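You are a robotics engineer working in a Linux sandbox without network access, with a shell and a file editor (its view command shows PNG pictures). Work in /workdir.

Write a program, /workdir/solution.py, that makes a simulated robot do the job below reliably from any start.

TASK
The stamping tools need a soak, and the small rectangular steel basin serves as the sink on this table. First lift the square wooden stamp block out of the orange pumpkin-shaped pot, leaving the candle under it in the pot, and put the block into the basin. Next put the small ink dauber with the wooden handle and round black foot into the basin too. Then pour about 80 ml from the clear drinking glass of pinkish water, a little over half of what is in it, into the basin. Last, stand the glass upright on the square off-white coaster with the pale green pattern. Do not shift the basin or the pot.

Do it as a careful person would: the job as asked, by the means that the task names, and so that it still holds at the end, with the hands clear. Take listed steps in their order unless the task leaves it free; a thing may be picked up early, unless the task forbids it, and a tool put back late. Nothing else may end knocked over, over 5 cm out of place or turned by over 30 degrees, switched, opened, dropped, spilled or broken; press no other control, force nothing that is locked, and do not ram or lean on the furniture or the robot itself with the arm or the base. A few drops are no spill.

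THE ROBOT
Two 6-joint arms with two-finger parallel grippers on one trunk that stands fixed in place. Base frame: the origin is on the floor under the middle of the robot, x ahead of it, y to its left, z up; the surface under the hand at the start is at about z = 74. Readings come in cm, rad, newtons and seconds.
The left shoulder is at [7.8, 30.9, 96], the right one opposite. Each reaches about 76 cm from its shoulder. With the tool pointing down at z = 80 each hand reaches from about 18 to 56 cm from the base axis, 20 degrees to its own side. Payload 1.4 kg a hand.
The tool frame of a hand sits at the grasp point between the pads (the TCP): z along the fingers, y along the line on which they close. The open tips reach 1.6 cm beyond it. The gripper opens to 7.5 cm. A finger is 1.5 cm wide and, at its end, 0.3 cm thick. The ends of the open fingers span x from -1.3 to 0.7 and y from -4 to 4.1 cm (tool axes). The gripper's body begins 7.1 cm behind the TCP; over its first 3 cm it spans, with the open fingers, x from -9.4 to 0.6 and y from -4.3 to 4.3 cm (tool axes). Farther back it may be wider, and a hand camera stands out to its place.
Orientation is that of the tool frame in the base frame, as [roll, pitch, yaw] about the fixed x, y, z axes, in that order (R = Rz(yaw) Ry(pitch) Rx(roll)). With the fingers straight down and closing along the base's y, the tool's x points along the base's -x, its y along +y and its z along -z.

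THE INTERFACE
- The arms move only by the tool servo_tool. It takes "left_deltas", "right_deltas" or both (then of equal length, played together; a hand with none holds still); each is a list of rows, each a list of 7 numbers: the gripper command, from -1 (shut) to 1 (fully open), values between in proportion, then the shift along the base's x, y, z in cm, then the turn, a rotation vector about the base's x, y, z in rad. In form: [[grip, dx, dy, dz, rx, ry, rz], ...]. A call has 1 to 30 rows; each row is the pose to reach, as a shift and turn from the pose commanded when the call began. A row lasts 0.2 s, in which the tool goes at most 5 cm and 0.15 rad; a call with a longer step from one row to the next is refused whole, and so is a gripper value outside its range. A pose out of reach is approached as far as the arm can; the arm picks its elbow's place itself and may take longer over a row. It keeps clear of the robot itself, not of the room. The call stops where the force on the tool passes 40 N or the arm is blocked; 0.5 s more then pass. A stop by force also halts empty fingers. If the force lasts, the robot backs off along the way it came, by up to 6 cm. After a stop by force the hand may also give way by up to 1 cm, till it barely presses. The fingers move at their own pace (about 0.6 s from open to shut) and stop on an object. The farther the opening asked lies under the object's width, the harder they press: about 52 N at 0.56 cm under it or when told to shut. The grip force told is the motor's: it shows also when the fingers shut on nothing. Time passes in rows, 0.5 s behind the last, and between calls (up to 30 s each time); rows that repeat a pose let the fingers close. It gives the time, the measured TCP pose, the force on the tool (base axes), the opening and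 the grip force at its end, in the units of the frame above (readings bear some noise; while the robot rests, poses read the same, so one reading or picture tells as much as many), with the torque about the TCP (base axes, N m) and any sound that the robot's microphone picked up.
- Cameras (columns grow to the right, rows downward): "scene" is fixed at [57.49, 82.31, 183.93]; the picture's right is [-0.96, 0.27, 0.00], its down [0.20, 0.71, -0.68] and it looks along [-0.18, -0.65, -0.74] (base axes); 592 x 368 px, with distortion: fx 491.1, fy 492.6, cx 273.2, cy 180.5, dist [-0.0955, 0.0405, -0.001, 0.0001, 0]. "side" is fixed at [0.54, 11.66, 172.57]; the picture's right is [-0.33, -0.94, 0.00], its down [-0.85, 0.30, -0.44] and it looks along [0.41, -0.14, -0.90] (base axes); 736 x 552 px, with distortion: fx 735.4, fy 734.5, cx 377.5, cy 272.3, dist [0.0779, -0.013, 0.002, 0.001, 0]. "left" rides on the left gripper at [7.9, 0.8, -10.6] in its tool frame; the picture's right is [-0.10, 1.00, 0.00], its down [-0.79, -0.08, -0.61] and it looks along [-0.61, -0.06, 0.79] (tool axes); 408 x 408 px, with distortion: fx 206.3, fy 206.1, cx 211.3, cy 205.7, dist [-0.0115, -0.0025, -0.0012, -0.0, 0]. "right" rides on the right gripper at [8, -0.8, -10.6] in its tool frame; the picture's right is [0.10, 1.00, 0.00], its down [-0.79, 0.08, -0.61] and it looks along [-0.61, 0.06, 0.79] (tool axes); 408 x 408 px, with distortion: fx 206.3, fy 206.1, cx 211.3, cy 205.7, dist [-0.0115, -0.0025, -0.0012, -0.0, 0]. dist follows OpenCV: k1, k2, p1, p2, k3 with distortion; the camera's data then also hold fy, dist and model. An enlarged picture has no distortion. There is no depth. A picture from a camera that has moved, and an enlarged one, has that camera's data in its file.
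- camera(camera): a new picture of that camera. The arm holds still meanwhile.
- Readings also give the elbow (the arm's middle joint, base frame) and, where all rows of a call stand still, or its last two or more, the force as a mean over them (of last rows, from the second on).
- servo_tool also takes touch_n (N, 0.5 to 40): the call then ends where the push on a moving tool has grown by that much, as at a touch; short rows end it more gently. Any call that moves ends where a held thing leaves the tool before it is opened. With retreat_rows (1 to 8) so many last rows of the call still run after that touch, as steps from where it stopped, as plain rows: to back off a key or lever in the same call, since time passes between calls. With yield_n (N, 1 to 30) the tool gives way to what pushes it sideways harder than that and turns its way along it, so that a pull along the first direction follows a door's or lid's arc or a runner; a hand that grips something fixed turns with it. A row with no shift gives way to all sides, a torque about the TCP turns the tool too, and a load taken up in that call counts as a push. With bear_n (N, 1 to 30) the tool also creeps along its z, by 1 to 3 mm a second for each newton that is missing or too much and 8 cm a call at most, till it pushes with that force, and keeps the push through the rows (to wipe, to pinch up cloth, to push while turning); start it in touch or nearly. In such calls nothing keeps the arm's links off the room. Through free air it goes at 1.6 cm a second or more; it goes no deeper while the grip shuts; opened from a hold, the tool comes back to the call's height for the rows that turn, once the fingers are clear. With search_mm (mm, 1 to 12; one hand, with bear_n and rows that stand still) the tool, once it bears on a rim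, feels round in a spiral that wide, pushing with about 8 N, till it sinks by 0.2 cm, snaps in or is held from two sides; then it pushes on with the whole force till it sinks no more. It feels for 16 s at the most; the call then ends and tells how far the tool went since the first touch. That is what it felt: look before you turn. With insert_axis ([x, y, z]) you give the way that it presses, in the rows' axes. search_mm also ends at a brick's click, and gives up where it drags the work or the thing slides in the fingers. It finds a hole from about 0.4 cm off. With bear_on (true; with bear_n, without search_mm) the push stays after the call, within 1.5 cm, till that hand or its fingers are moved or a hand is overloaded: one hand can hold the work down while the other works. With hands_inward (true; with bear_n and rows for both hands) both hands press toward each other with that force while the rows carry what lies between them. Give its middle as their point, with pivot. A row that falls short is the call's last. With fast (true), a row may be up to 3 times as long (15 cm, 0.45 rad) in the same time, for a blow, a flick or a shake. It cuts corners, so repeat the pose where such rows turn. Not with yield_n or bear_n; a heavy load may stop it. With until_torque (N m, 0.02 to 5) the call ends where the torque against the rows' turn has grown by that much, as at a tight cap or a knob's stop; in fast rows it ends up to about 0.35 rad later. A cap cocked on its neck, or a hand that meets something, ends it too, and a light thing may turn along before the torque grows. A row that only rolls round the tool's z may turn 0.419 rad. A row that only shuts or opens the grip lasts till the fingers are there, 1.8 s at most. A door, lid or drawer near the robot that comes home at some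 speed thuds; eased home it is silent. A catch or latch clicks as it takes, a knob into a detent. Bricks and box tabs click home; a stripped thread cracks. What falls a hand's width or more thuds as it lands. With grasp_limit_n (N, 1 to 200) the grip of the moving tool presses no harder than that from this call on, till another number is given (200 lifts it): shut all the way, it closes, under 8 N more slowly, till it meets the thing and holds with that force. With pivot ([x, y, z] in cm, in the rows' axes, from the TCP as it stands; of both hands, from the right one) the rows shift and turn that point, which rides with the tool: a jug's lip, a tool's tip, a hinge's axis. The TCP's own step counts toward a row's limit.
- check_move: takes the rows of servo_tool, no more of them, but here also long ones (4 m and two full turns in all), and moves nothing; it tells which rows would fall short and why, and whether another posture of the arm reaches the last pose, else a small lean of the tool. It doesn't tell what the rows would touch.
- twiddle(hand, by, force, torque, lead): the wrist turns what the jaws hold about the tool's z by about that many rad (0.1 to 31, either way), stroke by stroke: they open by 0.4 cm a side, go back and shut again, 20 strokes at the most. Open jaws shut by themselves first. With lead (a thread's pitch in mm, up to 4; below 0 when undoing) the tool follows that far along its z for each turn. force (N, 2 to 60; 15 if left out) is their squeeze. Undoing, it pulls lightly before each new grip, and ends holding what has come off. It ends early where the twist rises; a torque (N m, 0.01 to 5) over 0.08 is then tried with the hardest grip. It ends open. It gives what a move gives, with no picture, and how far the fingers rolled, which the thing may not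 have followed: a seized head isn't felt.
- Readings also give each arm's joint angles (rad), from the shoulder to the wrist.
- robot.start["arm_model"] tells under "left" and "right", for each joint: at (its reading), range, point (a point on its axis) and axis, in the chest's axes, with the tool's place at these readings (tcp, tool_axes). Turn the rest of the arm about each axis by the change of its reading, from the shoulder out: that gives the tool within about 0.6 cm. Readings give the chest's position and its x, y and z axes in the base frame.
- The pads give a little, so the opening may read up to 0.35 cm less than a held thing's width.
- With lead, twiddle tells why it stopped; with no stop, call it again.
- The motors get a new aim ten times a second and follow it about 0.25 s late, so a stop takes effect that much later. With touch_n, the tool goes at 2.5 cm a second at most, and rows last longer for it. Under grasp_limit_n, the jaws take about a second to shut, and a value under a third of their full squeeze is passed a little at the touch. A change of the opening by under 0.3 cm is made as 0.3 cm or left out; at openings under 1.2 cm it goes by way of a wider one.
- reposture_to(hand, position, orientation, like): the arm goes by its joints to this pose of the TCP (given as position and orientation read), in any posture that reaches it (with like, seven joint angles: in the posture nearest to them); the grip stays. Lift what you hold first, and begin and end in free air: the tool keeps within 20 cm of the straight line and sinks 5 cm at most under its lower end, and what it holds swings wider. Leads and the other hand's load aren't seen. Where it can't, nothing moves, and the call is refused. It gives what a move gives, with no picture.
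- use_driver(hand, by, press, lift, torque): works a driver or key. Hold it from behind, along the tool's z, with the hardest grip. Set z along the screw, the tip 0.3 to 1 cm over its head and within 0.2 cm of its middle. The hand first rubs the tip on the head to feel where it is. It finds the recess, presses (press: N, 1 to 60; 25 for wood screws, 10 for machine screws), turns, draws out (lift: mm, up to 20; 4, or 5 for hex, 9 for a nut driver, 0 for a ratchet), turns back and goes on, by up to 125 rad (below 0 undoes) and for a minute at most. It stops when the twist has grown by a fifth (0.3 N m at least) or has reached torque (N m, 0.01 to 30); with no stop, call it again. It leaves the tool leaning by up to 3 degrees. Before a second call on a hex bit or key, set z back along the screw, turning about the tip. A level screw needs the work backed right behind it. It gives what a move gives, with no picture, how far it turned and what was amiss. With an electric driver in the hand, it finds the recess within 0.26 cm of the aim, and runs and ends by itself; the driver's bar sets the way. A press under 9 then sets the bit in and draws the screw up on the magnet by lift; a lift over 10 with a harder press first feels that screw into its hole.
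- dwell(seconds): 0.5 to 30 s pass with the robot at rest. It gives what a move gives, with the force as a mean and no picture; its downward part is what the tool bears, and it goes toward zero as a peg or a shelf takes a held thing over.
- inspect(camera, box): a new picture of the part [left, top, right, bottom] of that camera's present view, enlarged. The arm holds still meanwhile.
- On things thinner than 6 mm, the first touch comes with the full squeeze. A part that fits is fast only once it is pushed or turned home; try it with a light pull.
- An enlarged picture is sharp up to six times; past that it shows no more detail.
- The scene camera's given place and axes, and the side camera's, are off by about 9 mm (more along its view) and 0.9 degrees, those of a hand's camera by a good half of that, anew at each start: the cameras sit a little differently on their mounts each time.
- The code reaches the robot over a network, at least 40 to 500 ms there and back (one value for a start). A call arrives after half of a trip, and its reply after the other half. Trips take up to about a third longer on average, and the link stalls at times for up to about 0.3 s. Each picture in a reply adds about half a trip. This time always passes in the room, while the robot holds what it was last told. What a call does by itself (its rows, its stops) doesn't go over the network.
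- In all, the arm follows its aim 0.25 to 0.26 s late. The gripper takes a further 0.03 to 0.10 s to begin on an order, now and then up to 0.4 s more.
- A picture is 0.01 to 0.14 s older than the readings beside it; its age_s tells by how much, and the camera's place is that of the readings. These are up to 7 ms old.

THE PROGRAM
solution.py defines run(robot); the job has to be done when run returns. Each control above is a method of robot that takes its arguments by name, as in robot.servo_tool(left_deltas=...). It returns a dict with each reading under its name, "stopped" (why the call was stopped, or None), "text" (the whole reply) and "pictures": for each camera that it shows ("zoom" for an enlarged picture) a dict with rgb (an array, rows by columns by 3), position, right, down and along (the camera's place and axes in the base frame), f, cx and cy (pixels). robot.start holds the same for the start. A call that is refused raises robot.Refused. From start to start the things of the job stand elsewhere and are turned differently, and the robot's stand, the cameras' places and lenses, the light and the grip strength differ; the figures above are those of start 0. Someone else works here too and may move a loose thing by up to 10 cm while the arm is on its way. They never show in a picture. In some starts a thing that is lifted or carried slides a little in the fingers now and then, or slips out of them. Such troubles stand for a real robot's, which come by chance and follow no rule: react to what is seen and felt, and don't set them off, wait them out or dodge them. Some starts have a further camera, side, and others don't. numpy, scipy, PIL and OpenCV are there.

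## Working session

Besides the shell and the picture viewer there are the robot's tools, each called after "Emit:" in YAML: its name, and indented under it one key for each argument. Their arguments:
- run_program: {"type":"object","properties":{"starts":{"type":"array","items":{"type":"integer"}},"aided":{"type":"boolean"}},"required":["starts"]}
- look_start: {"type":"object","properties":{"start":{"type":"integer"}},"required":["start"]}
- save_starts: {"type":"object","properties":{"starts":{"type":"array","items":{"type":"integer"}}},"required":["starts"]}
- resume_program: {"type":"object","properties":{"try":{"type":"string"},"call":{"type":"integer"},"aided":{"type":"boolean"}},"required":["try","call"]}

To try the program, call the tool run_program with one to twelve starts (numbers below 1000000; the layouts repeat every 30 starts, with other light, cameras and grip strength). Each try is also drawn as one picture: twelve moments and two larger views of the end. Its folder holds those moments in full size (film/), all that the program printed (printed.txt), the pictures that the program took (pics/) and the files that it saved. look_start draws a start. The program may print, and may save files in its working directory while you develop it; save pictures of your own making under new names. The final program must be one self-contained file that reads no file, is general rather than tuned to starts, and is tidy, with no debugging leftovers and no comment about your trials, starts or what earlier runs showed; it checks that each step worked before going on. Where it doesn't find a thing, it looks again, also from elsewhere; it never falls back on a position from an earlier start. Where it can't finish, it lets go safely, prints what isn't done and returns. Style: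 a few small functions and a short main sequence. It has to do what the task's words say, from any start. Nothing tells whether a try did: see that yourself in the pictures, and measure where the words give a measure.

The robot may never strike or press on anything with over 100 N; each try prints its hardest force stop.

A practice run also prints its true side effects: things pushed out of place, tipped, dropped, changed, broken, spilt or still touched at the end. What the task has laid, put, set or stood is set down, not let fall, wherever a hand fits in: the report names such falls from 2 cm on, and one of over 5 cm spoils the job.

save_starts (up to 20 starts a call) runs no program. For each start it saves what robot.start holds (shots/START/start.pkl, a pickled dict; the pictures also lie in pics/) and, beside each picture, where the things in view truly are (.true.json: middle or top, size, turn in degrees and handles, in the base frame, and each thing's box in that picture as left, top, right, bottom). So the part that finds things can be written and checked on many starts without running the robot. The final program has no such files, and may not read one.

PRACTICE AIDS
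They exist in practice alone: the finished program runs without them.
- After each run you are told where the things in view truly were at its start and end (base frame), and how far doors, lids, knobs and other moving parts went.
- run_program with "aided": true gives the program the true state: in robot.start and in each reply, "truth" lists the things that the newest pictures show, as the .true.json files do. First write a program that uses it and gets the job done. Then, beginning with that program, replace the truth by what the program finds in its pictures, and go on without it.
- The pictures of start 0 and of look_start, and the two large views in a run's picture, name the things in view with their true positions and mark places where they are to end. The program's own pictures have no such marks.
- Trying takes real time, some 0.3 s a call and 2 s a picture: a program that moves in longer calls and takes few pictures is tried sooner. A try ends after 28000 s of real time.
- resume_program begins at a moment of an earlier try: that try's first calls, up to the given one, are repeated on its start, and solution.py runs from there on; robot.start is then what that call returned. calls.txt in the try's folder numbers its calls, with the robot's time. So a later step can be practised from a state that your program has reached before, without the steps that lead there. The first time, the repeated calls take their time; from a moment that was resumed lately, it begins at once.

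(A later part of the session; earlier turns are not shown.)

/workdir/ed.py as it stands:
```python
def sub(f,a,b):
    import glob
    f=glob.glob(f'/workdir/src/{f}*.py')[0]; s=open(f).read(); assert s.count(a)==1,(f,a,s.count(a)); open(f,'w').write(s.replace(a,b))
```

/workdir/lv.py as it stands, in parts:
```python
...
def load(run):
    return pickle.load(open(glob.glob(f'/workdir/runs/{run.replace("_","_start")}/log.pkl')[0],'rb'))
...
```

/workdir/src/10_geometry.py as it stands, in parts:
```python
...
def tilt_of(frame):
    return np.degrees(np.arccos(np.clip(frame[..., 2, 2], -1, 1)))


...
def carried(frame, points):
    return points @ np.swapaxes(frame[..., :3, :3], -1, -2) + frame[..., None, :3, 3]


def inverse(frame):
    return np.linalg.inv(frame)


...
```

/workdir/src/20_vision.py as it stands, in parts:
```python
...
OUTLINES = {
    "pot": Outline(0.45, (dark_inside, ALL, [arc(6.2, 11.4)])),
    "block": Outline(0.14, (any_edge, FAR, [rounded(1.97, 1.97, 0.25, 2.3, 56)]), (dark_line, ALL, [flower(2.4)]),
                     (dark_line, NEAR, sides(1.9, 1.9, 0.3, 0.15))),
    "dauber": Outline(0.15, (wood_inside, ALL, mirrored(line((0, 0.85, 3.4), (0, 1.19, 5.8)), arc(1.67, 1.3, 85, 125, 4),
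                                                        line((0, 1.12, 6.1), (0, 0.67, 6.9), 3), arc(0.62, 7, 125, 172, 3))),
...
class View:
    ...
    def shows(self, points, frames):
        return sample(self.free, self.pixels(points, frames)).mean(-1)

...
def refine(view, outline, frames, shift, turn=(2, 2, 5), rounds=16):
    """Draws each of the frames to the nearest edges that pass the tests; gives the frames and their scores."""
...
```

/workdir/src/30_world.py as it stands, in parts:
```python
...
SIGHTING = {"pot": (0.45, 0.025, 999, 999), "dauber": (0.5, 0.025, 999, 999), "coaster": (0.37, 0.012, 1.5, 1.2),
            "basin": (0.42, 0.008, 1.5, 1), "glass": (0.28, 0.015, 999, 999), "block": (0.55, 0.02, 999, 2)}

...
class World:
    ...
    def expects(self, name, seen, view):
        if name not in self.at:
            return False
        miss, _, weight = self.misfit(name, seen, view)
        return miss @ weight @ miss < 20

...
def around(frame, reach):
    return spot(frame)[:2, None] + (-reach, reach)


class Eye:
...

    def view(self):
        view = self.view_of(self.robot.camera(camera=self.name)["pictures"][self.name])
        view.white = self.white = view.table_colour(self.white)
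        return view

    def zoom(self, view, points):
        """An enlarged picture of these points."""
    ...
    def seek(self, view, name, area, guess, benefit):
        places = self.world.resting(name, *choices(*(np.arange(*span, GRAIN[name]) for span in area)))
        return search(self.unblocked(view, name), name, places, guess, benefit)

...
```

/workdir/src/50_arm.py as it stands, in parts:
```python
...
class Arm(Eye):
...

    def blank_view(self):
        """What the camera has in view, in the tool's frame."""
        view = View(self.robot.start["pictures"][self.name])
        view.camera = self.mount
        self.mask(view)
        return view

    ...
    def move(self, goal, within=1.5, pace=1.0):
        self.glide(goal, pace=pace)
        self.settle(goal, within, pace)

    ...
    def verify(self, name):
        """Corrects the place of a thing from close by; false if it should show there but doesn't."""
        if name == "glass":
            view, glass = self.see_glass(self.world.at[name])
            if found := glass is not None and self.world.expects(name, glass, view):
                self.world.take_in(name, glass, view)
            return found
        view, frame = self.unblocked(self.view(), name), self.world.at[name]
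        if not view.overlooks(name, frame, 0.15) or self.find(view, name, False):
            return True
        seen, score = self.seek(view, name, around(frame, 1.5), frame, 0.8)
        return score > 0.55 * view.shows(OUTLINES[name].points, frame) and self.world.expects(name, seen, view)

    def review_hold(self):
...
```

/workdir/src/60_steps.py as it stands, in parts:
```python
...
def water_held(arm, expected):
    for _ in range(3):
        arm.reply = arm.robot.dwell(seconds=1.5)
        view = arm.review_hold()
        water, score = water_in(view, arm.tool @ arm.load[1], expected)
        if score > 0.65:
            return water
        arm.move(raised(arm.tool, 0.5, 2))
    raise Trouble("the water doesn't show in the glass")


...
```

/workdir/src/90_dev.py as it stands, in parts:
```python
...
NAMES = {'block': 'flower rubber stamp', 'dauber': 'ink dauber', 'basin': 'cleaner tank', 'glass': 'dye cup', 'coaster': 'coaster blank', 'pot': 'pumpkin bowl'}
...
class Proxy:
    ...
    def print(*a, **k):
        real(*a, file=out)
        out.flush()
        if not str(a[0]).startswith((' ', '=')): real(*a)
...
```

```bash
cd /workdir && cat > h5.py <<'E'
from lv import *
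for r in sys.argv[1:]:
    last=None;o=r
    for e in load(r):
        t=e['truth'].get(NAMES['basin'])
        if t:
            p=np.array(t['centre'][:2])
            if last is not None and np.linalg.norm(p-last[0])>0.06: o+=f" | moved {(p-last[0]).round(2)} between {last[1]} and {e['n']} ({e['step']})"
            last=p,e['n']
    print(o)
E
python h5.py 020_4{1,2,3,4,5,6,7,8,9}; for r in 42 43 44 48; do grep -B4 'verify failed' runs/020_start$r/log.txt | grep -v held | cut -c1-140 | sed 's/  */ /g'; done
```

```text
020_41
020_42 | moved [0.  0.1] between 64 and 75 (set_down )
020_43 | moved [-0.3 -0.3] between 37 and 49 (set_down )
020_44
020_45
020_46
020_47 | moved [-0.2  0. ] between 32 and 44 (set_down )
020_48
020_49
 82 r Z glass 0.56 ( 62.1 -25.2 74.8 y-173 t 2) true( 61.2 -25.1 74.0 y-145 t 0)
 take glass chi 0.5 miss [ 0.27 0.23 -0.74]
 83 t186 r 21 ( 58.3 -26.8 85.8 h -60 p 35) -> ( 58.6 -26.6 86.1 h -60 p 37) d[0.39 0.16 0.33] w7.50 F[-13. -2. -0.] fix[-0.2 -0.3 -0.1
 85 fit 0.54 moved 0.73 2.4 rim [1.45 2.74 3.03] pitch 35.3 roll -0.1 ( 61.8 -25.8 73.8 y 132 t 2) true( 61.2 -25.1 74.0 y-145 t 0)
verify failed glass
 31 t55 l 20 ( 55.9 -2.2 84.4 h -29 p 35) -> ( 56.2 -2.2 84.8 h -29 p 36) d[0.29 0.01 0.44] w3.90 F[-6. 6. 0.] fix[-0.4 0.6 0.9 -1.
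 32 l basin 0.77 ( 55.0 -2.9 72.0 y 104 t 3) true( 55.8 -4.8 74.0 y 104 t 0)
 32 l basin 0.76 ( 55.0 -2.9 72.0 y 104 t 3) true( 55.8 -4.8 74.0 y 104 t 0)
verify failed basin
--
 36 t68 l 17 ( 55.9 -2.2 84.4 h -30 p 35) -> ( 55.7 -2.2 84.5 h -29 p 34) d[-0.2 -0.02 0.12] w3.90 F[-5. 2. 1.] fix[-0.3 0.5 1. 
 37 l basin 0.70 ( 55.0 -2.5 71.8 y 104 t 4) true( 55.8 -4.8 74.0 y 104 t 0)
 37 l basin 0.69 ( 55.0 -2.5 71.8 y 104 t 4) true( 55.8 -4.8 74.0 y 104 t 0)
verify failed basin
 take block chi 1.3 miss [ 0.07 -0.2 0.54]
 18 t28 l 9 ( 41.4 20.7 87.9 h 2 p 15) -> ( 42.0 20.5 88.2 h 2 p 16) d[ 0.54 -0.18 0.36] w7.49 F[-2. 0. 1.] fix[-0.7 0.8 -0.1 
 19 l block 0.53 ( 41.5 20.6 81.7 y 3 t 0) true( 42.0 20.0 81.5 y 0 t 0)
 19 l block 0.54 ( 41.6 20.6 81.6 y 2 t 0) true( 42.0 20.0 81.5 y 0 t 0)
verify failed block
--
 take block chi 0.8 miss [ 0.02 -0.21 0.4 ]
 24 t37 l 10 ( 41.4 20.7 87.9 h 2 p 15) -> ( 42.1 20.5 88.4 h 1 p 16) d[ 0.66 -0.14 0.52] w7.49 F[-1. -0. 2.] fix[-0.7 0.8 -0.1 
 25 l block 0.51 ( 41.5 20.6 81.6 y 3 t 0) true( 42.0 20.0 81.5 y 0 t 0)
 25 l block 0.52 ( 41.6 20.6 81.6 y 1 t 0) true( 42.0 20.0 81.5 y 0 t 0)
verify failed block
 154 r Z glass 0.82 ( 40.1 -27.5 74.7 y-167 t 1) true( 40.0 -27.4 74.6 y 52 t 0)
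 take glass chi 0.1 miss [-0.33 -0.14 -0.06]
 155 r coaster 0.33 ( 40.1 -27.5 73.8 y 99 t 0) true( 40.0 -27.4 74.0 y -77 t 0)
 155 r coaster 0.31 ( 38.6 -27.8 73.7 y 99 t 0) true( 40.0 -27.4 74.0 y -77 t 0)
verify failed coaster
```

```bash
cd /workdir && sed -n '/== approach basin/,/== pick_up dauber/p' runs/020_start43/log.txt | cut -c1-170 | sed 's/  */ /g' | head -48; python lv.py v/a.png 020_43:29,32,37 020_44:19 020_48:155 020_42:85
```

```text
== approach basin cpu 11
 28 t48 l 28 ( 50.9 7.0 93.9 h -30 p 35) -> ( 50.5 7.2 94.7 h -30 p 39) d[-0.31 0.15 0.84] w3.90 F[-6. 3. -2.] fix[ 0.4 1.1 0.5 -0.9 -5.1 -1.9] 
 29 held block ( 51.2 6.8 92.6 y -30 t 4) true( 49.4 5.3 93.3 y 62 t 6)
 29 l basin 0.58 ( 56.7 -3.5 73.5 y 103 t 3) true( 55.8 -4.8 74.0 y 104 t 0)
 29 l basin 0.58 ( 56.7 -3.5 73.5 y 103 t 3) true( 55.8 -4.8 74.0 y 104 t 0)
 30 l Z basin 0.76 ( 57.0 -3.6 73.4 y 103 t 1) true( 55.8 -4.8 74.0 y 104 t 0)
 take basin chi 4.2 miss [-0.73 1.37 0.56]
 31 t55 l 20 ( 55.9 -2.2 84.4 h -29 p 35) -> ( 56.2 -2.2 84.8 h -29 p 36) d[0.29 0.01 0.44] w3.90 F[-6. 6. 0.] fix[-0.4 0.6 0.9 -1.7 -4.2 -1.4] 
 32 held block ( 56.8 -2.4 82.7 y -30 t 0) true( 56.8 -4.4 85.1 y 62 t 6)
 32 l basin 0.77 ( 55.0 -2.9 72.0 y 104 t 3) true( 55.8 -4.8 74.0 y 104 t 0)
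 32 l basin 0.76 ( 55.0 -2.9 72.0 y 104 t 3) true( 55.8 -4.8 74.0 y 104 t 0)
verify failed basin
 33 t61 l 20 ( 51.0 7.4 93.9 h -30 p 35) -> ( 51.1 7.3 93.5 h -30 p 36) d[ 0.11 -0.09 -0.32] w3.90 F[-9. 6. -3.] fix[-0.4 0.6 0.9 -1.7 -4.2 -1.4] 
 34 held block ( 51.8 7.1 91.4 y -30 t 1) true( 50.9 6.1 91.8 y 61 t 2)
 34 l basin 0.56 ( 55.6 -4.2 73.9 y 104 t 4) true( 55.8 -4.8 74.0 y 104 t 0)
 34 l basin 0.55 ( 55.6 -4.2 73.9 y 104 t 4) true( 55.8 -4.8 74.0 y 104 t 0)
 35 l Z basin 0.73 ( 55.7 -4.3 73.9 y 103 t 2) true( 55.8 -4.8 74.0 y 104 t 0)
 take basin chi 0.6 miss [ 0.02 -0.14 0.01]
 36 t68 l 17 ( 55.9 -2.2 84.4 h -30 p 35) -> ( 55.7 -2.2 84.5 h -29 p 34) d[-0.2 -0.02 0.12] w3.90 F[-5. 2. 1.] fix[-0.3 0.5 1. -1.1 -4.3 -1.2] 
 37 held block ( 56.3 -2.4 82.4 y -30 t 1) true( 56.3 -4.6 85.0 y 61 t 5)
 37 l basin 0.70 ( 55.0 -2.5 71.8 y 104 t 4) true( 55.8 -4.8 74.0 y 104 t 0)
 37 l basin 0.69 ( 55.0 -2.5 71.8 y 104 t 4) true( 55.8 -4.8 74.0 y 104 t 0)
verify failed basin
== set_down cpu 17
 38 t70 l 6 ( 55.9 -2.2 79.9 h -30 p 35) -> ( 56.2 -2.5 80.6 h -30 p 36) d[ 0.36 -0.33 0.69] w3.90 F[-1. 0. 1.] fix[-0.3 0.5 1. -1.1 -4.3 -1.2] 
 39 t72 l 3 ( 55.9 -2.2 78.2 h -30 p 35) -> ( 55.9 -2.1 78.0 h -30 p 35) d[ 0.01 0.12 -0.15] w3.90 F[ 4. -3. 1.] fix[-0.3 0.5 1. -1.1 -4.3 -1.2] 
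 40 t72 l 1 ( 55.9 -2.2 77.4 h -30 p 35) -> ( 55.9 -2.2 77.4 h -30 p 35) d[0.03 0.03 0.01] w3.90 F[ 4. -4. 1.] fix[-0.3 0.5 1. -1.1 -4.3 -1.2] 
 41 t73 l 1 ( 55.9 -2.2 76.8 h -30 p 35) -> ( 56.1 -2.3 77.3 h -30 p 36) d[ 0.19 -0.12 0.47] w3.90 F[-1. -1. 3.] fix[-0.3 0.5 1. -1.1 -4.3 -1.2] 
 42 t74 l 1 ( 55.9 -2.2 76.7 h -30 p 35) -> ( 56.3 -2.4 77.0 h -30 p 36) d[ 0.39 -0.23 0.26] w3.90 F[-9. 6. 3.] fix[-0.3 0.5 1. -1.1 -4.3 -1.2] 
 43 t75 l 2 ( 56.3 -2.4 77.0 h -30 p 36) -> ( 56.3 -2.4 77.0 h -30 p 36) d[-0.02 0.03 0.02] w4.90 F[-4. 3. 3.] fix[-0.3 0.5 1. -1.1 -4.3 -1.2] 
 44 t77 l 7 ( 56.3 -2.4 85.0 h -30 p 36) -> ( 55.4 -1.8 82.1 h -29 p 33) d[-0.89 0.61 -2.86] w4.90 F[ 1. -0. -2.] fix[-0.3 0.5 1. -1.1 -4.3 -1.2] 
 45 t79 l 3 ( 56.3 -2.4 85.0 h -30 p 36) -> ( 56.3 -2.5 85.1 h -30 p 36) d[ 0.08 -0.06 0.14] w4.90 F[ 0. -1. -1.] fix[-0.3 0.5 1. -1.1 -4.3 -1.2] 
 46 t82 l 9 ( 53.7 -1.0 87.1 h -30 p 36) -> ( 53.8 -1.2 88.8 h -29 p 38) d[ 0.12 -0.2 1.65] w7.50 F[-12. 7. -2.] fix[-0.3 0.5 1. -1.1 -4.3 -1.2] 
 47 t82 l 1 ( 53.7 -1.0 87.1 h -30 p 36) -> ( 53.9 -1.2 87.3 h -30 p 37) d[ 0.13 -0.17 0.18] w7.50 F[ 0. -1. 2.] fix[-0.3 0.5 1. -1.1 -4.3 -1.2] 
 48 t85 l 7 ( 47.2 -0.8 91.8 h -30 p 26) -> ( 47.2 -0.7 91.9 h -30 p 26) d[0.02 0.05 0.06] w7.50 F[ 6. -4. 3.] fix[-0.3 0.5 1. -1.1 -4.3 -1.2] 
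 49 l basin 0.60 ( 55.8 -3.6 74.1 y 105 t 0) true( 55.5 -5.1 74.0 y 105 t 0)
 49 l basin 0.60 ( 55.8 -3.6 74.1 y 105 t 0) true( 55.5 -5.1 74.0 y 105 t 0)
 50 l Z basin 0.63 ( 56.0 -3.7 74.1 y -75 t 1) true( 55.5 -5.1 74.0 y 105 t 0)
 take basin chi 1.3 miss [-0.44 0.25 -0.14]
 49 l block 0.48 ( 56.3 -2.9 74.5 y 61 t 1) true( 55.6 -3.8 74.9 y 62 t 3)
 49 l block 0.48 ( 56.4 -3.0 74.4 y 61 t 0) true( 55.6 -3.8 74.9 y 62 t 3)
 51 l Z block 0.71 ( 56.1 -2.9 74.8 y 61 t 2) true( 55.6 -3.8 74.9 y 62 t 3)
 take block chi 0.5 miss [ 0.57 0.53 -0.08]
 wood 0.091
== pick_up dauber cpu 21
== approach basin cpu 26
 67 t125 r 35 ( 54.7 -8.2 90.2 h 10 p 30) -> ( 54.9 -8.0 91.7 h 10 p 34) d[0.2 0.16 1.53] w2.21 F[-7. -4. -2.] fix[ 0.5 -0. -0.5 -2.6 0.2 1.1] 
 68 t127 r 2 ( 54.7 -8.2 90.2 h 10 p 30) -> ( 54.6 -7.9 90.2 h 10 p 30) d[-0.07 0.25 -0.01] w2.21 F[-10. -5. -3.] fix[ 0.5 -0. -0.5 -2.6 0.2 1.1] 
```

View /workdir/v/a.png

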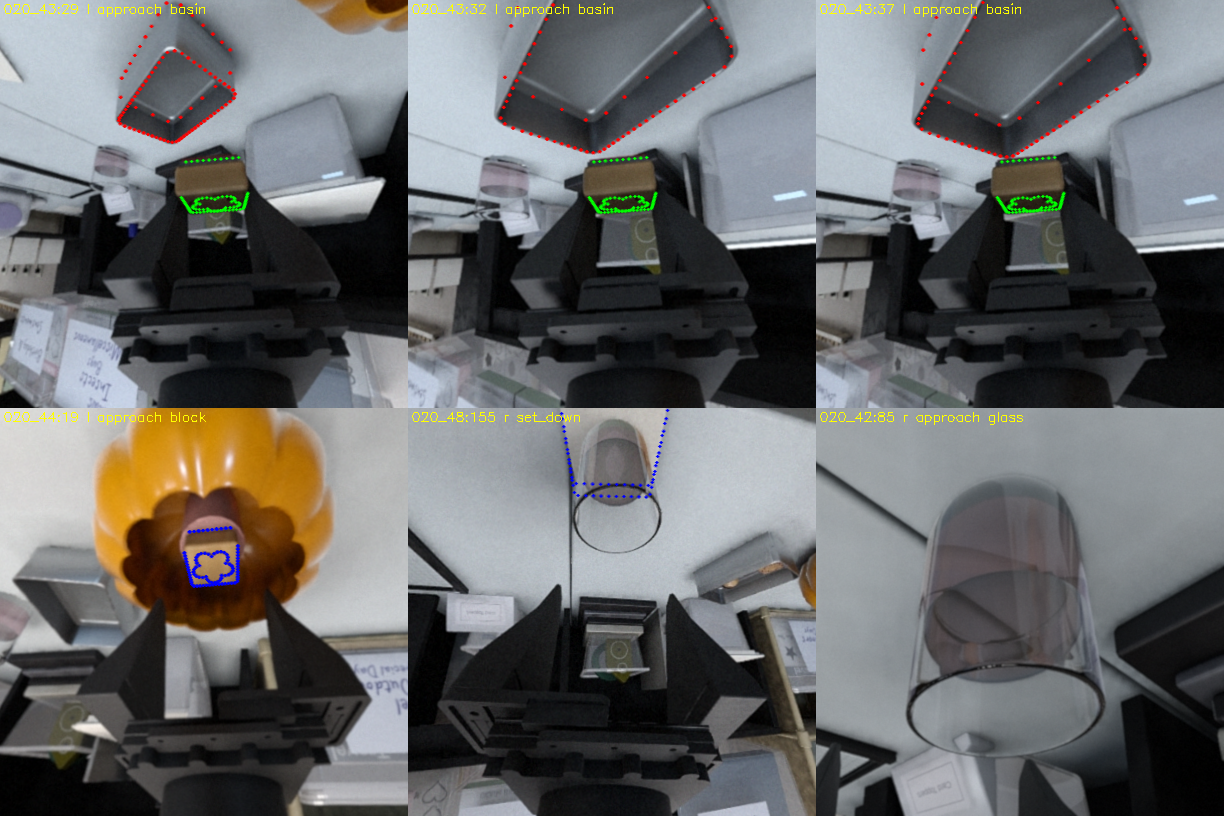

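```bash
cd /workdir && sed -n 27,52p runs/020_start43/calls.txt | tr '\n' ';'; echo; cat > h6.py <<'E'
from lv import *
for r in sys.argv[1:]:
    o=r+' '
    for e in load(r):
        p=e['picture']
        if e['load'] and NAMES[e['load'][0]] in e['truth'] and p['f']<210:
            n=e['load'][0]; g=e['camera']@inverse(e['mount'])@e['load'][1]; t=e['truth'][NAMES[n]]
            c=carried(g,np.array([[0,0,{'block':1.2,'dauber':3.5,'glass':4.6}[n]]]))[0]
            o+='| %d %s a%.2f dz%.1f t%.0f/%.0f '%(e['n'],n[0],p.get('age_s',-1),t['centre'][2]-c[2],tilt_of(g),t['tilt'])
    print(o)
print({k:v for k,v in p.items() if k!='rgb'})
E
python h6.py 020_43 020_47 020_42 020_48; ls runs/020_start43/film
```

```text
27 41.6 s servo_tool;28 48.5 s servo_tool;29 48.6 s camera;30 50.2 s inspect;31 55.4 s servo_tool;32 55.6 s camera;33 61.4 s servo_tool;34 61.6 s camera;35 63.1 s inspect;36 67.7 s servo_tool;37 67.8 s camera;38 70.2 s servo_tool;39 71.5 s servo_tool;40 72.3 s servo_tool;41 73.2 s servo_tool;42 74.1 s servo_tool;43 75.3 s servo_tool;44 77.4 s servo_tool;45 78.6 s servo_tool;46 81.6 s servo_tool;47 82.5 s servo_tool;48 85.2 s servo_tool;49 85.3 s camera;50 87.0 s inspect;51 88.8 s inspect;52 89.6 s camera;
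020_43 | 29 b a0.04 dz0.8 t4/6 | 32 b a0.04 dz2.0 t1/6 | 34 b a0.05 dz0.5 t1/2 | 37 b a0.05 dz2.2 t1/5 | 69 d a0.03 dz0.2 t1/2 | 73 d a0.03 dz-0.1 t1/2 | 105 g a0.03 dz-0.3 t0/4 | 110 g a0.03 dz-0.0 t1/1 | 114 g a0.06 dz-0.6 t1/1 | 116 g a0.03 dz-0.0 t1/1 | 129 g a0.02 dz-0.2 t1/1 | 143 g a0.05 dz-0.1 t0/2 | 146 g a0.03 dz0.1 t2/2 | 149 g a0.03 dz-0.0 t1/2 | 150 g a0.04 dz-0.1 t1/2 
020_47 | 29 b a0.02 dz-0.2 t3/1 | 32 b a0.04 dz-0.3 t0/1 | 61 d a0.02 dz0.1 t9/9 | 65 d a0.05 dz-0.1 t1/2 | 97 g a0.04 dz-0.3 t1/3 | 100 g a0.04 dz-0.4 t3/4 | 104 g a0.04 dz-0.1 t1/4 | 106 g a0.05 dz0.0 t1/4 | 119 g a0.03 dz-0.0 t1/1 | 132 g a0.04 dz0.0 t1/1 | 136 g a0.03 dz0.3 t10/6 | 139 g a0.04 dz-0.1 t1/4 | 140 g a0.03 dz-0.3 t1/4 
020_42 | 30 b a0.03 dz0.0 t2/2 | 33 b a0.04 dz-0.1 t1/1 | 60 d a0.04 dz0.1 t3/2 | 64 d a0.03 dz-0.2 t1/3 | 103 g a0.03 dz-0.1 t0/2 | 108 g a0.04 dz-0.6 t1/0 | 111 g a0.03 dz-0.8 t1/1 | 113 g a0.04 dz-0.8 t0/1 | 126 g a0.04 dz-0.7 t0/3 | 139 g a0.01 dz-0.7 t0/0 | 143 g a0.03 dz-0.3 t2/2 | 146 g a0.05 dz-0.2 t1/1 | 147 g a0.04 dz-0.1 t0/1 
020_48 | 30 b a0.02 dz-0.2 t1/1 | 33 b a0.02 dz-0.0 t1/1 | 61 d a0.04 dz-0.1 t10/10 | 65 d a0.04 dz-0.0 t0/2 | 98 g a0.02 dz-0.4 t1/2 | 102 g a0.02 dz-0.3 t1/0 | 107 g a0.03 dz-0.5 t0/1 | 109 g a0.03 dz-0.5 t0/1 | 122 g a0.02 dz-0.5 t1/3 | 135 g a0.03 dz-0.4 t0/2 | 138 g a0.04 dz-0.2 t1/2 | 141 g a0.03 dz0.1 t1/3 | 142 g a0.03 dz0.1 t1/3 | 171 g a0.04 dz-0.2 t1/3 | 174 g a0.02 dz-0.0 t10/10 | 177 g a0.02 dz-0.1 t0/1 | 178 g a0.03 dz-0.1 t1/1 
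{'position': array([ 30.59, -37.3 ,  95.52]), 'right': array([-0.29,  0.96, -0.01]), 'down': array([0.34, 0.11, 0.93]), 'along': array([ 0.89,  0.27, -0.36]), 'f': 206.3, 'cx': 211.3, 'cy': 205.7, 'fy': 206.1, 'dist': array([-0.01, -0.  , -0.  , -0.  ,  0.  ]), 'model': 'radial', 'age_s': 0.043}
00_0s.png
01_18s.png
02_37s.png
03_61s.png
04_79s.png
05_105s.png
06_129s.png
07_154s.png
08_186s.png
09_224s.png
10_264s.png
11_306s.png
```

```bash
cd /workdir && cat > solution.py <<'E'
import numpy as np
def run(robot):
    def show(tag):
        o=robot.camera(camera='left'); t=[t for t in o['truth'] if t['name']=='flower rubber stamp'][0]
        print(tag,o['clock'],o['left_position'],t['centre'],t.get('tilt'),o['left_ft_force'],o['left_joint angles'])
    show('a'); show('b'); robot.dwell(seconds=1); show('c'); robot.dwell(seconds=2); show('d')
    robot.camera(camera='scene')
    for dz in (-1,-1,-1,-1,1,1,1,1,1):
        robot.servo_tool(left_deltas=[[-1,0,0,dz,0,0,0]]*2); show(dz)
E
```

```text
(no output)
```

Emit:
resume_program:
  try: "020_start43"
  call: 31
  aided: true

```text
start 43: the program crashed; ended at 56 s after 1 calls; force stops 0; side effects: stamp is still touched; picture: runs/021_start43/film.png
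truly, at the start (base frame, cm): flower rubber stamp middle [47.0, 20.0, 82.7], turned 0.0 degrees; cleaner tank middle [55.8, -4.8, 77.0], turned 104.0 degrees; ink dauber middle [45.4, 7.5, 77.5], turned -93.0 degrees; dye cup middle [63.9, -31.3, 78.6], turned -62.0 degrees; coaster blank middle [38.2, -22.5, 74.3], turned 42.0 degrees; pumpkin bowl middle [47.0, 20.0, 79.8], turned 0.0 degrees; pillar candle middle [47.0, 20.0, 78.0], turned 0.0 degrees; folder wallet middle [68.8, -1.2, 116.7], turned -90.0 degrees; stamp set middle [69.8, -27.4, 119.1], turned -90.0 degrees
truly, at the end (base frame, cm): flower rubber stamp middle [56.7, -4.3, 86.2], turned 62.0 degrees; cleaner tank middle [55.8, -4.8, 77.0], turned 104.0 degrees; ink dauber middle [45.4, 7.5, 77.5], turned -93.0 degrees; dye cup middle [63.9, -31.3, 78.6], turned -62.0 degrees; coaster blank middle [38.2, -22.5, 74.3], turned 42.0 degrees; note block middle [72.8, 7.0, 81.1], turned -90.0 degrees; ribbon spool middle [78.0, 6.5, 76.0], turned -90.0 degrees; pumpkin bowl middle [47.0, 20.0, 79.8], turned 0.0 degrees; pillar candle middle [47.2, 20.0, 78.0], turned 0.0 degrees; ribbon box lid middle [85.8, 6.5, 90.1], turned -90.0 degrees; ribbon box middle [85.8, 6.5, 82.2], turned -90.0 degrees; folder wallet middle [68.8, -1.2, 116.7], turned -90.0 degrees; paper pad middle [49.9, -25.4, 61.6], turned -90.0 degrees; right paper tower top drawer middle [50.7, -25.3, 61.2], slid to 0.0 (shut 0.0, open 27.0); ribbon spool middle [86.5, 6.5, 75.2], turned -90.0 degrees; tape runner middle [88.5, -17.0, 88.8], turned -90.0 degrees
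truly, parts that move: left paper tower top drawer slides from 0 (shut) to 270 (open) mm: 0 at the start, 0 to 0 on the way, 0 at the end; left paper tower fifth drawer slides from 0 (shut) to 270 (open) mm: 0 at the start, 0 to 0 on the way, 0 at the end; right paper tower top drawer slides from 0 (shut) to 270 (open) mm: 0 at the start, 0 to 0 on the way, 0 at the end
Traceback (most recent call last):
  File "solution.py", line 6, in run
    show('a'); show('b'); robot.dwell(seconds=1); show('c'); robot.dwell(seconds=2); show('d')
    ~~~~^^^^^
  File "solution.py", line 5, in show
    print(tag,o['clock'],o['left_position'],t['centre'],t.get('tilt'),o['left_ft_force'],o['left_joint angles'])
              ~^^^^^^^^^
KeyError: 'clock'
```

```bash
cd /workdir && cat > solution.py <<'E'
import numpy as np
def run(robot):
    def show(tag,r):
        o=robot.camera(camera='left'); t=[t for t in o['truth'] if t['name']=='flower rubber stamp'][0]
        print(tag,r['left_position'],t['centre'],t.get('tilt'),r['left_ft_force'],np.round(np.degrees(r['left_joint angles']),1))
    show('a',robot.start); show('c',robot.dwell(seconds=1)); show('d',robot.dwell(seconds=2))
    robot.camera(camera='scene')
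    for dz in (-1,-1,-1,-1,1,1,1,1,1):
        show(dz,robot.servo_tool(left_deltas=[[-1,0,0,dz,0,0,0]]*2))
E
```

```text
(no output)
```

Emit:
resume_program:
  try: "020_start43"
  call: 31
  aided: true

```text
start 43: the program ran to its end; ended at 72 s after 24 calls; force stops 0; side effects: stamp is still touched; picture: runs/022_start43/film.png
truly, at the start (base frame, cm): flower rubber stamp middle [47.0, 20.0, 82.7], turned 0.0 degrees; cleaner tank middle [55.8, -4.8, 77.0], turned 104.0 degrees; ink dauber middle [45.4, 7.5, 77.5], turned -93.0 degrees; dye cup middle [63.9, -31.3, 78.6], turned -62.0 degrees; coaster blank middle [38.2, -22.5, 74.3], turned 42.0 degrees; pumpkin bowl middle [47.0, 20.0, 79.8], turned 0.0 degrees; pillar candle middle [47.0, 20.0, 78.0], turned 0.0 degrees; folder wallet middle [68.8, -1.2, 116.7], turned -90.0 degrees; stamp set middle [69.8, -27.4, 119.1], turned -90.0 degrees
truly, at the end (base frame, cm): flower rubber stamp middle [55.3, -3.4, 82.8], turned 61.0 degrees; cleaner tank middle [55.8, -4.8, 77.0], turned 104.0 degrees; ink dauber middle [45.4, 7.5, 77.5], turned -93.0 degrees; dye cup middle [63.9, -31.3, 78.6], turned -62.0 degrees; coaster blank middle [38.2, -22.5, 74.3], turned 42.0 degrees; note block middle [72.8, 7.0, 81.1], turned -90.0 degrees; pumpkin bowl middle [47.0, 20.0, 79.8], turned 0.0 degrees; pillar candle middle [47.2, 20.0, 78.0], turned 0.0 degrees; ribbon spool middle [78.0, 6.5, 76.0], turned -90.0 degrees; paper pad middle [49.9, -25.4, 61.6], turned -90.0 degrees; right paper tower top drawer middle [50.7, -25.3, 61.2], slid to 0.0 (shut 0.0, open 27.0); ribbon box middle [85.8, 6.5, 82.2], turned -90.0 degrees; paper pad middle [49.9, 18.9, 60.2], turned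 -90.0 degrees; left paper tower top drawer middle [50.8, 19.3, 60.2], slid to 0.0 (shut 0.0, open 27.0); ribbon box lid middle [85.8, 6.5, 90.1], turned -90.0 degrees; ribbon spool middle [86.5, 6.5, 75.2], turned -90.0 degrees
truly, parts that move: right paper tower top drawer slides from 0 (shut) to 270 (open) mm: 0 at the start, 0 to 0 on the way, 0 at the end; left paper tower top drawer slides from 0 (shut) to 270 (open) mm: 0 at the start, 0 to 0 on the way, 0 at the end
a [56.53, -2.88, 83.95] [56.8, -4.4, 86.6] 6 [-6.5, 3.6, -0.3] [33.3 67.2  0.  35.4 46.1 92.1  5. ]
c [56.75, -3.03, 84.27] [55.8, -3.7, 84.6] 3 [4.5, -2.5, 1.6] [33.3 67.2  0.  35.  45.9 92.1  5. ]
d [56.73, -3.03, 84.23] [55.7, -3.7, 84.5] 3 [4.1, -2.5, 1.4] [33.3 67.2  0.  35.  45.9 92.1  5. ]
-1 [56.84, -3.14, 83.47] [55.9, -3.8, 83.8] 3 [-1.7, 1.8, 1.1] [33.3 67.   0.  37.2 43.4 92.1  5. ]
-1 [56.87, -3.16, 82.47] [55.9, -3.8, 82.8] 3 [-1.1, 0.3, 1.3] [33.3 67.3  0.  39.  41.3 92.1  5. ]
-1 [56.86, -3.15, 81.32] [55.9, -3.9, 81.7] 3 [0.5, 0.3, 1.8] [33.3 67.8  0.  40.6 39.3 92.1  5. ]
-1 [56.84, -3.15, 80.29] [55.9, -3.8, 80.7] 3 [-0.7, 0.2, 1.5] [33.3 68.4  0.  41.7 37.7 92.1  5. ]
1 [56.68, -3.02, 80.22] [55.7, -3.7, 80.6] 2 [-0.8, 0.6, -0.1] [33.3 68.5  0.  41.2 38.7 92.1  5. ]
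1 [56.5, -2.94, 80.47] [55.5, -3.6, 80.7] 2 [4.6, -2.8, -1.3] [33.3 68.8  0.  40.  40.5 92.1  5. ]
1 [56.49, -2.87, 81.18] [55.4, -3.5, 81.4] 1 [1.5, -0.1, -2.6] [33.3 69.   0.  37.9 42.7 92.1  5. ]
1 [56.45, -2.85, 81.96] [55.4, -3.5, 82.2] 1 [2.9, -1.3, -2.1] [33.3 69.   0.  36.  44.7 92.1  5. ]
1 [56.42, -2.83, 82.57] [55.3, -3.4, 82.8] 1 [6.3, -3.8, -1.6] [33.3 69.7  0.  33.1 47.3 92.1  5. ]
```

```bash
cd /workdir && for r in 31 33 35; do grep -B1 'verify failed' runs/019_start$r/log.txt | grep -v -e verify -e '^--' | cut -c1-60 | sed 's/  */ /g'; done; echo; cat runs/0{19,20}*/log.txt | grep ' fit ' | awk '{print $3}' | sort -n | head -20 | tr '\n' ' '
python - <<'E'
from ed import sub
sub('50','''    def blank_view(self):''','''    def view(self):
        """The soft arm goes on settling for a while after a move."""
        self.reply = self.robot.dwell(seconds=0.8)
        return super().view()

    def blank_view(self):''')
sub('50','''        seen, score = self.seek(view, name, around(frame, 1.5), frame, 0.8)
        return score > 0.55 * view.shows(OUTLINES[name].points, frame) and self.world.expects(name, seen, view)
''','''        return refine(view, OUTLINES[name], frame[None], 1.2)[1][0] > 0.5 * view.shows(OUTLINES[name].points, frame)
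''')
sub('30','"block": (0.55,','"block": (0.46,')
sub('60','''        arm.reply = arm.robot.dwell(seconds=1.5)
''','''        arm.robot.dwell(seconds=1)
''')
E
```

```text
 54 r dauber 0.02 ( 40.2 -10.7 74.0 y-105 t 0) true
 102 fit 0.18 moved 0.51 2.5 rim [0.77 3.65 3.07] pitch 
 167 r coaster 0.12 ( 36.6 -31.4 74.2 y 63 t 0) tru
 22 l block 0.16 ( 39.7 21.7 82.2 y-112 t 1) true
 69 r dauber 0.03 ( 34.9 -19.5 73.9 y-151 t 0) true
 113 fit 0.19 moved 2.76 16.4 rim [ 0.1 -3.89 1.72] pi
 206 r coaster 0.12 ( 37.1 -34.4 74.1 y 101 t 0) tru
 35 l basin 0.38 ( 47.3 -4.9 73.9 y 99 t 1) true
 104 fit 0.41 moved 2.45 14.1 rim [ 1.29 -3.36 1.82] pi
 184 r coaster 0.21 ( 33.7 -17.3 73.9 y -1 t 0) tru

0.18 0.19 0.41 0.54 0.56 0.56 0.57 0.59 0.60 0.61 0.61 0.61 0.61 0.61 0.62 0.62 0.62 0.62 0.62 0.63 
```

```bash
cd /workdir && cat build.sh && wc -l src/*.py && cat src/10_geometry.py src/15_joints.py
```

```text
#!/bin/bash
# usage: build.sh [dev]
cd /workdir
python - "$1" <<'P'
import glob,sys
fs=sorted(glob.glob('src/[0-8]*.py'))+(['src/90_dev.py'] if sys.argv[1]=='dev' else [])
s='\n\n\n'.join(open(f).read().strip('\n') for f in fs)+'\n'
compile(s,'solution.py','exec'); open('solution.py','w').write(s); print(len(s.split('\n')),'lines')
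P
  106 src/10_geometry.py
   36 src/15_joints.py
  294 src/20_vision.py
   46 src/25_water.py
  191 src/30_world.py
  192 src/40_plan.py
  153 src/50_arm.py
  265 src/60_steps.py
  167 src/90_dev.py
 1450 total
from collections import namedtuple
from copy import copy

import cv2
import numpy as np
from scipy import ndimage
from scipy.spatial.transform import Rotation

TABLE = 74.0
UP = np.array([0.0, 0.0, 1.0])


class Trouble(Exception):
    """A step that could not be done."""


# ---------------------------------------------------------------- poses
# A pose is a 4 x 4 matrix (cm); all of these also work on stacks of poses.

def xyz(x, y, z):
    return np.stack(np.broadcast_arrays(x, y, z), -1).astype(float)


def unit(vectors):
    return vectors / (np.linalg.norm(vectors, axis=-1, keepdims=True) + 1e-9)


def pose(at=(0, 0, 0), turn=(0, 0, 0)):
    at, turn = np.broadcast_arrays(np.asarray(at, float), np.asarray(turn, float))
    out = np.zeros(at.shape[:-1] + (4, 4))
    out[..., :3, :3] = Rotation.from_rotvec(turn.reshape(-1, 3).copy()).as_matrix().reshape(at.shape + (3,))
    out[..., :3, 3], out[..., 3, 3] = at, 1
    return out


def yawed(at, degrees):
    return pose(at, xyz(0, 0, np.radians(degrees)))


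def tool_pose(at, heading, pitch):
    """Fingers down, raised by pitch towards heading (degrees), closing along a level line."""
    return yawed(at, heading) @ pose(turn=xyz(0, np.pi - np.radians(pitch), 0))


def spot(frame):
    return frame[..., :3, 3]


def yaw_of(frame):
    return np.degrees(np.arctan2(frame[..., 1, 0], frame[..., 0, 0]))


def heading_of(tool):
    return np.degrees(np.arctan2(-tool[..., 0, 1], tool[..., 1, 1]))


def tilt_of(frame):
    return np.degrees(np.arccos(np.clip(frame[..., 2, 2], -1, 1)))


def turn_between(a, b):
    return Rotation.from_matrix(b[:3, :3] @ a[:3, :3].T).as_rotvec()


def nudged(frames, step):
    """The poses shifted and turned on the spot by the six numbers of the step, in the base's axes."""
    return pose(spot(frames) + step[..., :3], step[..., 3:]) @ pose(-spot(frames)) @ frames


def carried(frame, points):
    return points @ np.swapaxes(frame[..., :3, :3], -1, -2) + frame[..., None, :3, 3]


def inverse(frame):
    return np.linalg.inv(frame)


def choices(*axes):
    """Every combination of the values, one array for each axis."""
    return [grid.ravel() for grid in np.meshgrid(*axes, indexing="ij")]


def arc(radius, z, start=0, end=350, count=36):
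    angle = np.radians(np.linspace(start, end, count))
    return xyz(radius * np.cos(angle), radius * np.sin(angle), z)


def line(a, b, count=8):
    return np.linspace(a, b, count, dtype=float)


def sides(half_x, half_y, corner, z, count=10):
    """The four straight sides of a rounded rectangle, anticlockwise."""
    x, y = half_x - corner, half_y - corner
    return [line((half_x, -y, z), (half_x, y, z), count), line((x, half_y, z), (-x, half_y, z), count),
            line((-half_x, y, z), (-half_x, -y, z), count), line((-x, -half_y, z), (x, -half_y, z), count)]


def rounded(half_x, half_y, corner, z, count=64):
    """Evenly spaced points round a rounded rectangle, anticlockwise."""
    ring = np.concatenate([arc(corner, z, 90 * k, 90 * k + 90, 6) + (x * (half_x - corner), y * (half_y - corner), 0)
                           for k, (x, y) in enumerate([(1, 1), (-1, 1), (-1, -1), (1, -1), (1, 1)])])[:25]
    way = np.r_[0, np.cumsum(np.linalg.norm(np.diff(ring, axis=0), axis=1))]
    return np.column_stack([np.interp(np.linspace(0, way[-1], count, endpoint=False), way, part) for part in ring.T])


# ---------------------------------------------------------------- the arm's joints

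SHOULDERS = {"left": np.array([6, 30, 96.0]), "right": np.array([6, -30, 96.0])}
UPPER_ARM, FOREARM = 26.4, 25.22


def arm_shape(hand, tools):
    """For read tool poses: how far (rad) the joints are from their ends, a point on each joint's axis, and these axes."""
    x, z = tools[..., :3, 0], tools[..., :3, 2]
    wrist = spot(tools) - 16.66 * z - 4.4 * x
    out = unit((wrist - SHOULDERS[hand]) * (1, 1, 0))
    level, root = np.cross(UP, out), SHOULDERS[hand] + 2 * out
    pitch = np.arctan2((z * out).sum(-1), -z[..., 2])
    across = out * np.cos(pitch)[..., None] + UP * np.sin(pitch)[..., None]
    knuckle = wrist - 7.38 * np.cross(level, across)
    ahead, rise = ((knuckle - root) * out).sum(-1), (knuckle - root)[..., 2]
    stretch = np.hypot(ahead, rise)
    bend = np.arccos(np.clip((stretch ** 2 - UPPER_ARM ** 2 - FOREARM ** 2) / (2 * UPPER_ARM * FOREARM), -1, 1))
    lean = np.arctan2(ahead, rise) - np.arctan2(FOREARM * np.sin(bend), UPPER_ARM + FOREARM * np.cos(bend))
    elbow = root + UPPER_ARM * (out * np.sin(lean)[..., None] + UP * np.cos(lean)[..., None])
    flex = np.pi - pitch - lean - bend - 0.24
    sway = np.arcsin(np.clip((z * level).sum(-1), -1, 1))
    roll = np.arccos(np.clip(-(across * x).sum(-1), -1, 1))
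    room = np.min([(50.8 - stretch) / 12, 2.5 - bend, 1.53 - np.abs(flex), 1.3 - np.abs(sway), 2.05 - roll,
                   lean + 0.9, (ahead - 6) / 20], 0)
    points = np.broadcast_arrays(SHOULDERS[hand], root, elbow, knuckle, wrist, wrist)
    return room, np.stack(points, -2), np.stack(np.broadcast_arrays(UP, level, level, level, across, z), -2)


def leverage(eye, frames):
    """How a hand or a fixed camera is shifted and turned by each of its errors: six of its place, six of its joints."""
    joints = np.zeros((6, 6))
    if eye in SHOULDERS:
        _, points, axes = arm_shape(eye, frames)
        joints = np.concatenate([np.cross(axes, spot(frames)[..., None, :] - points), axes], -1)
    return np.concatenate([np.broadcast_to(np.eye(6), joints.shape), joints], -2)
```

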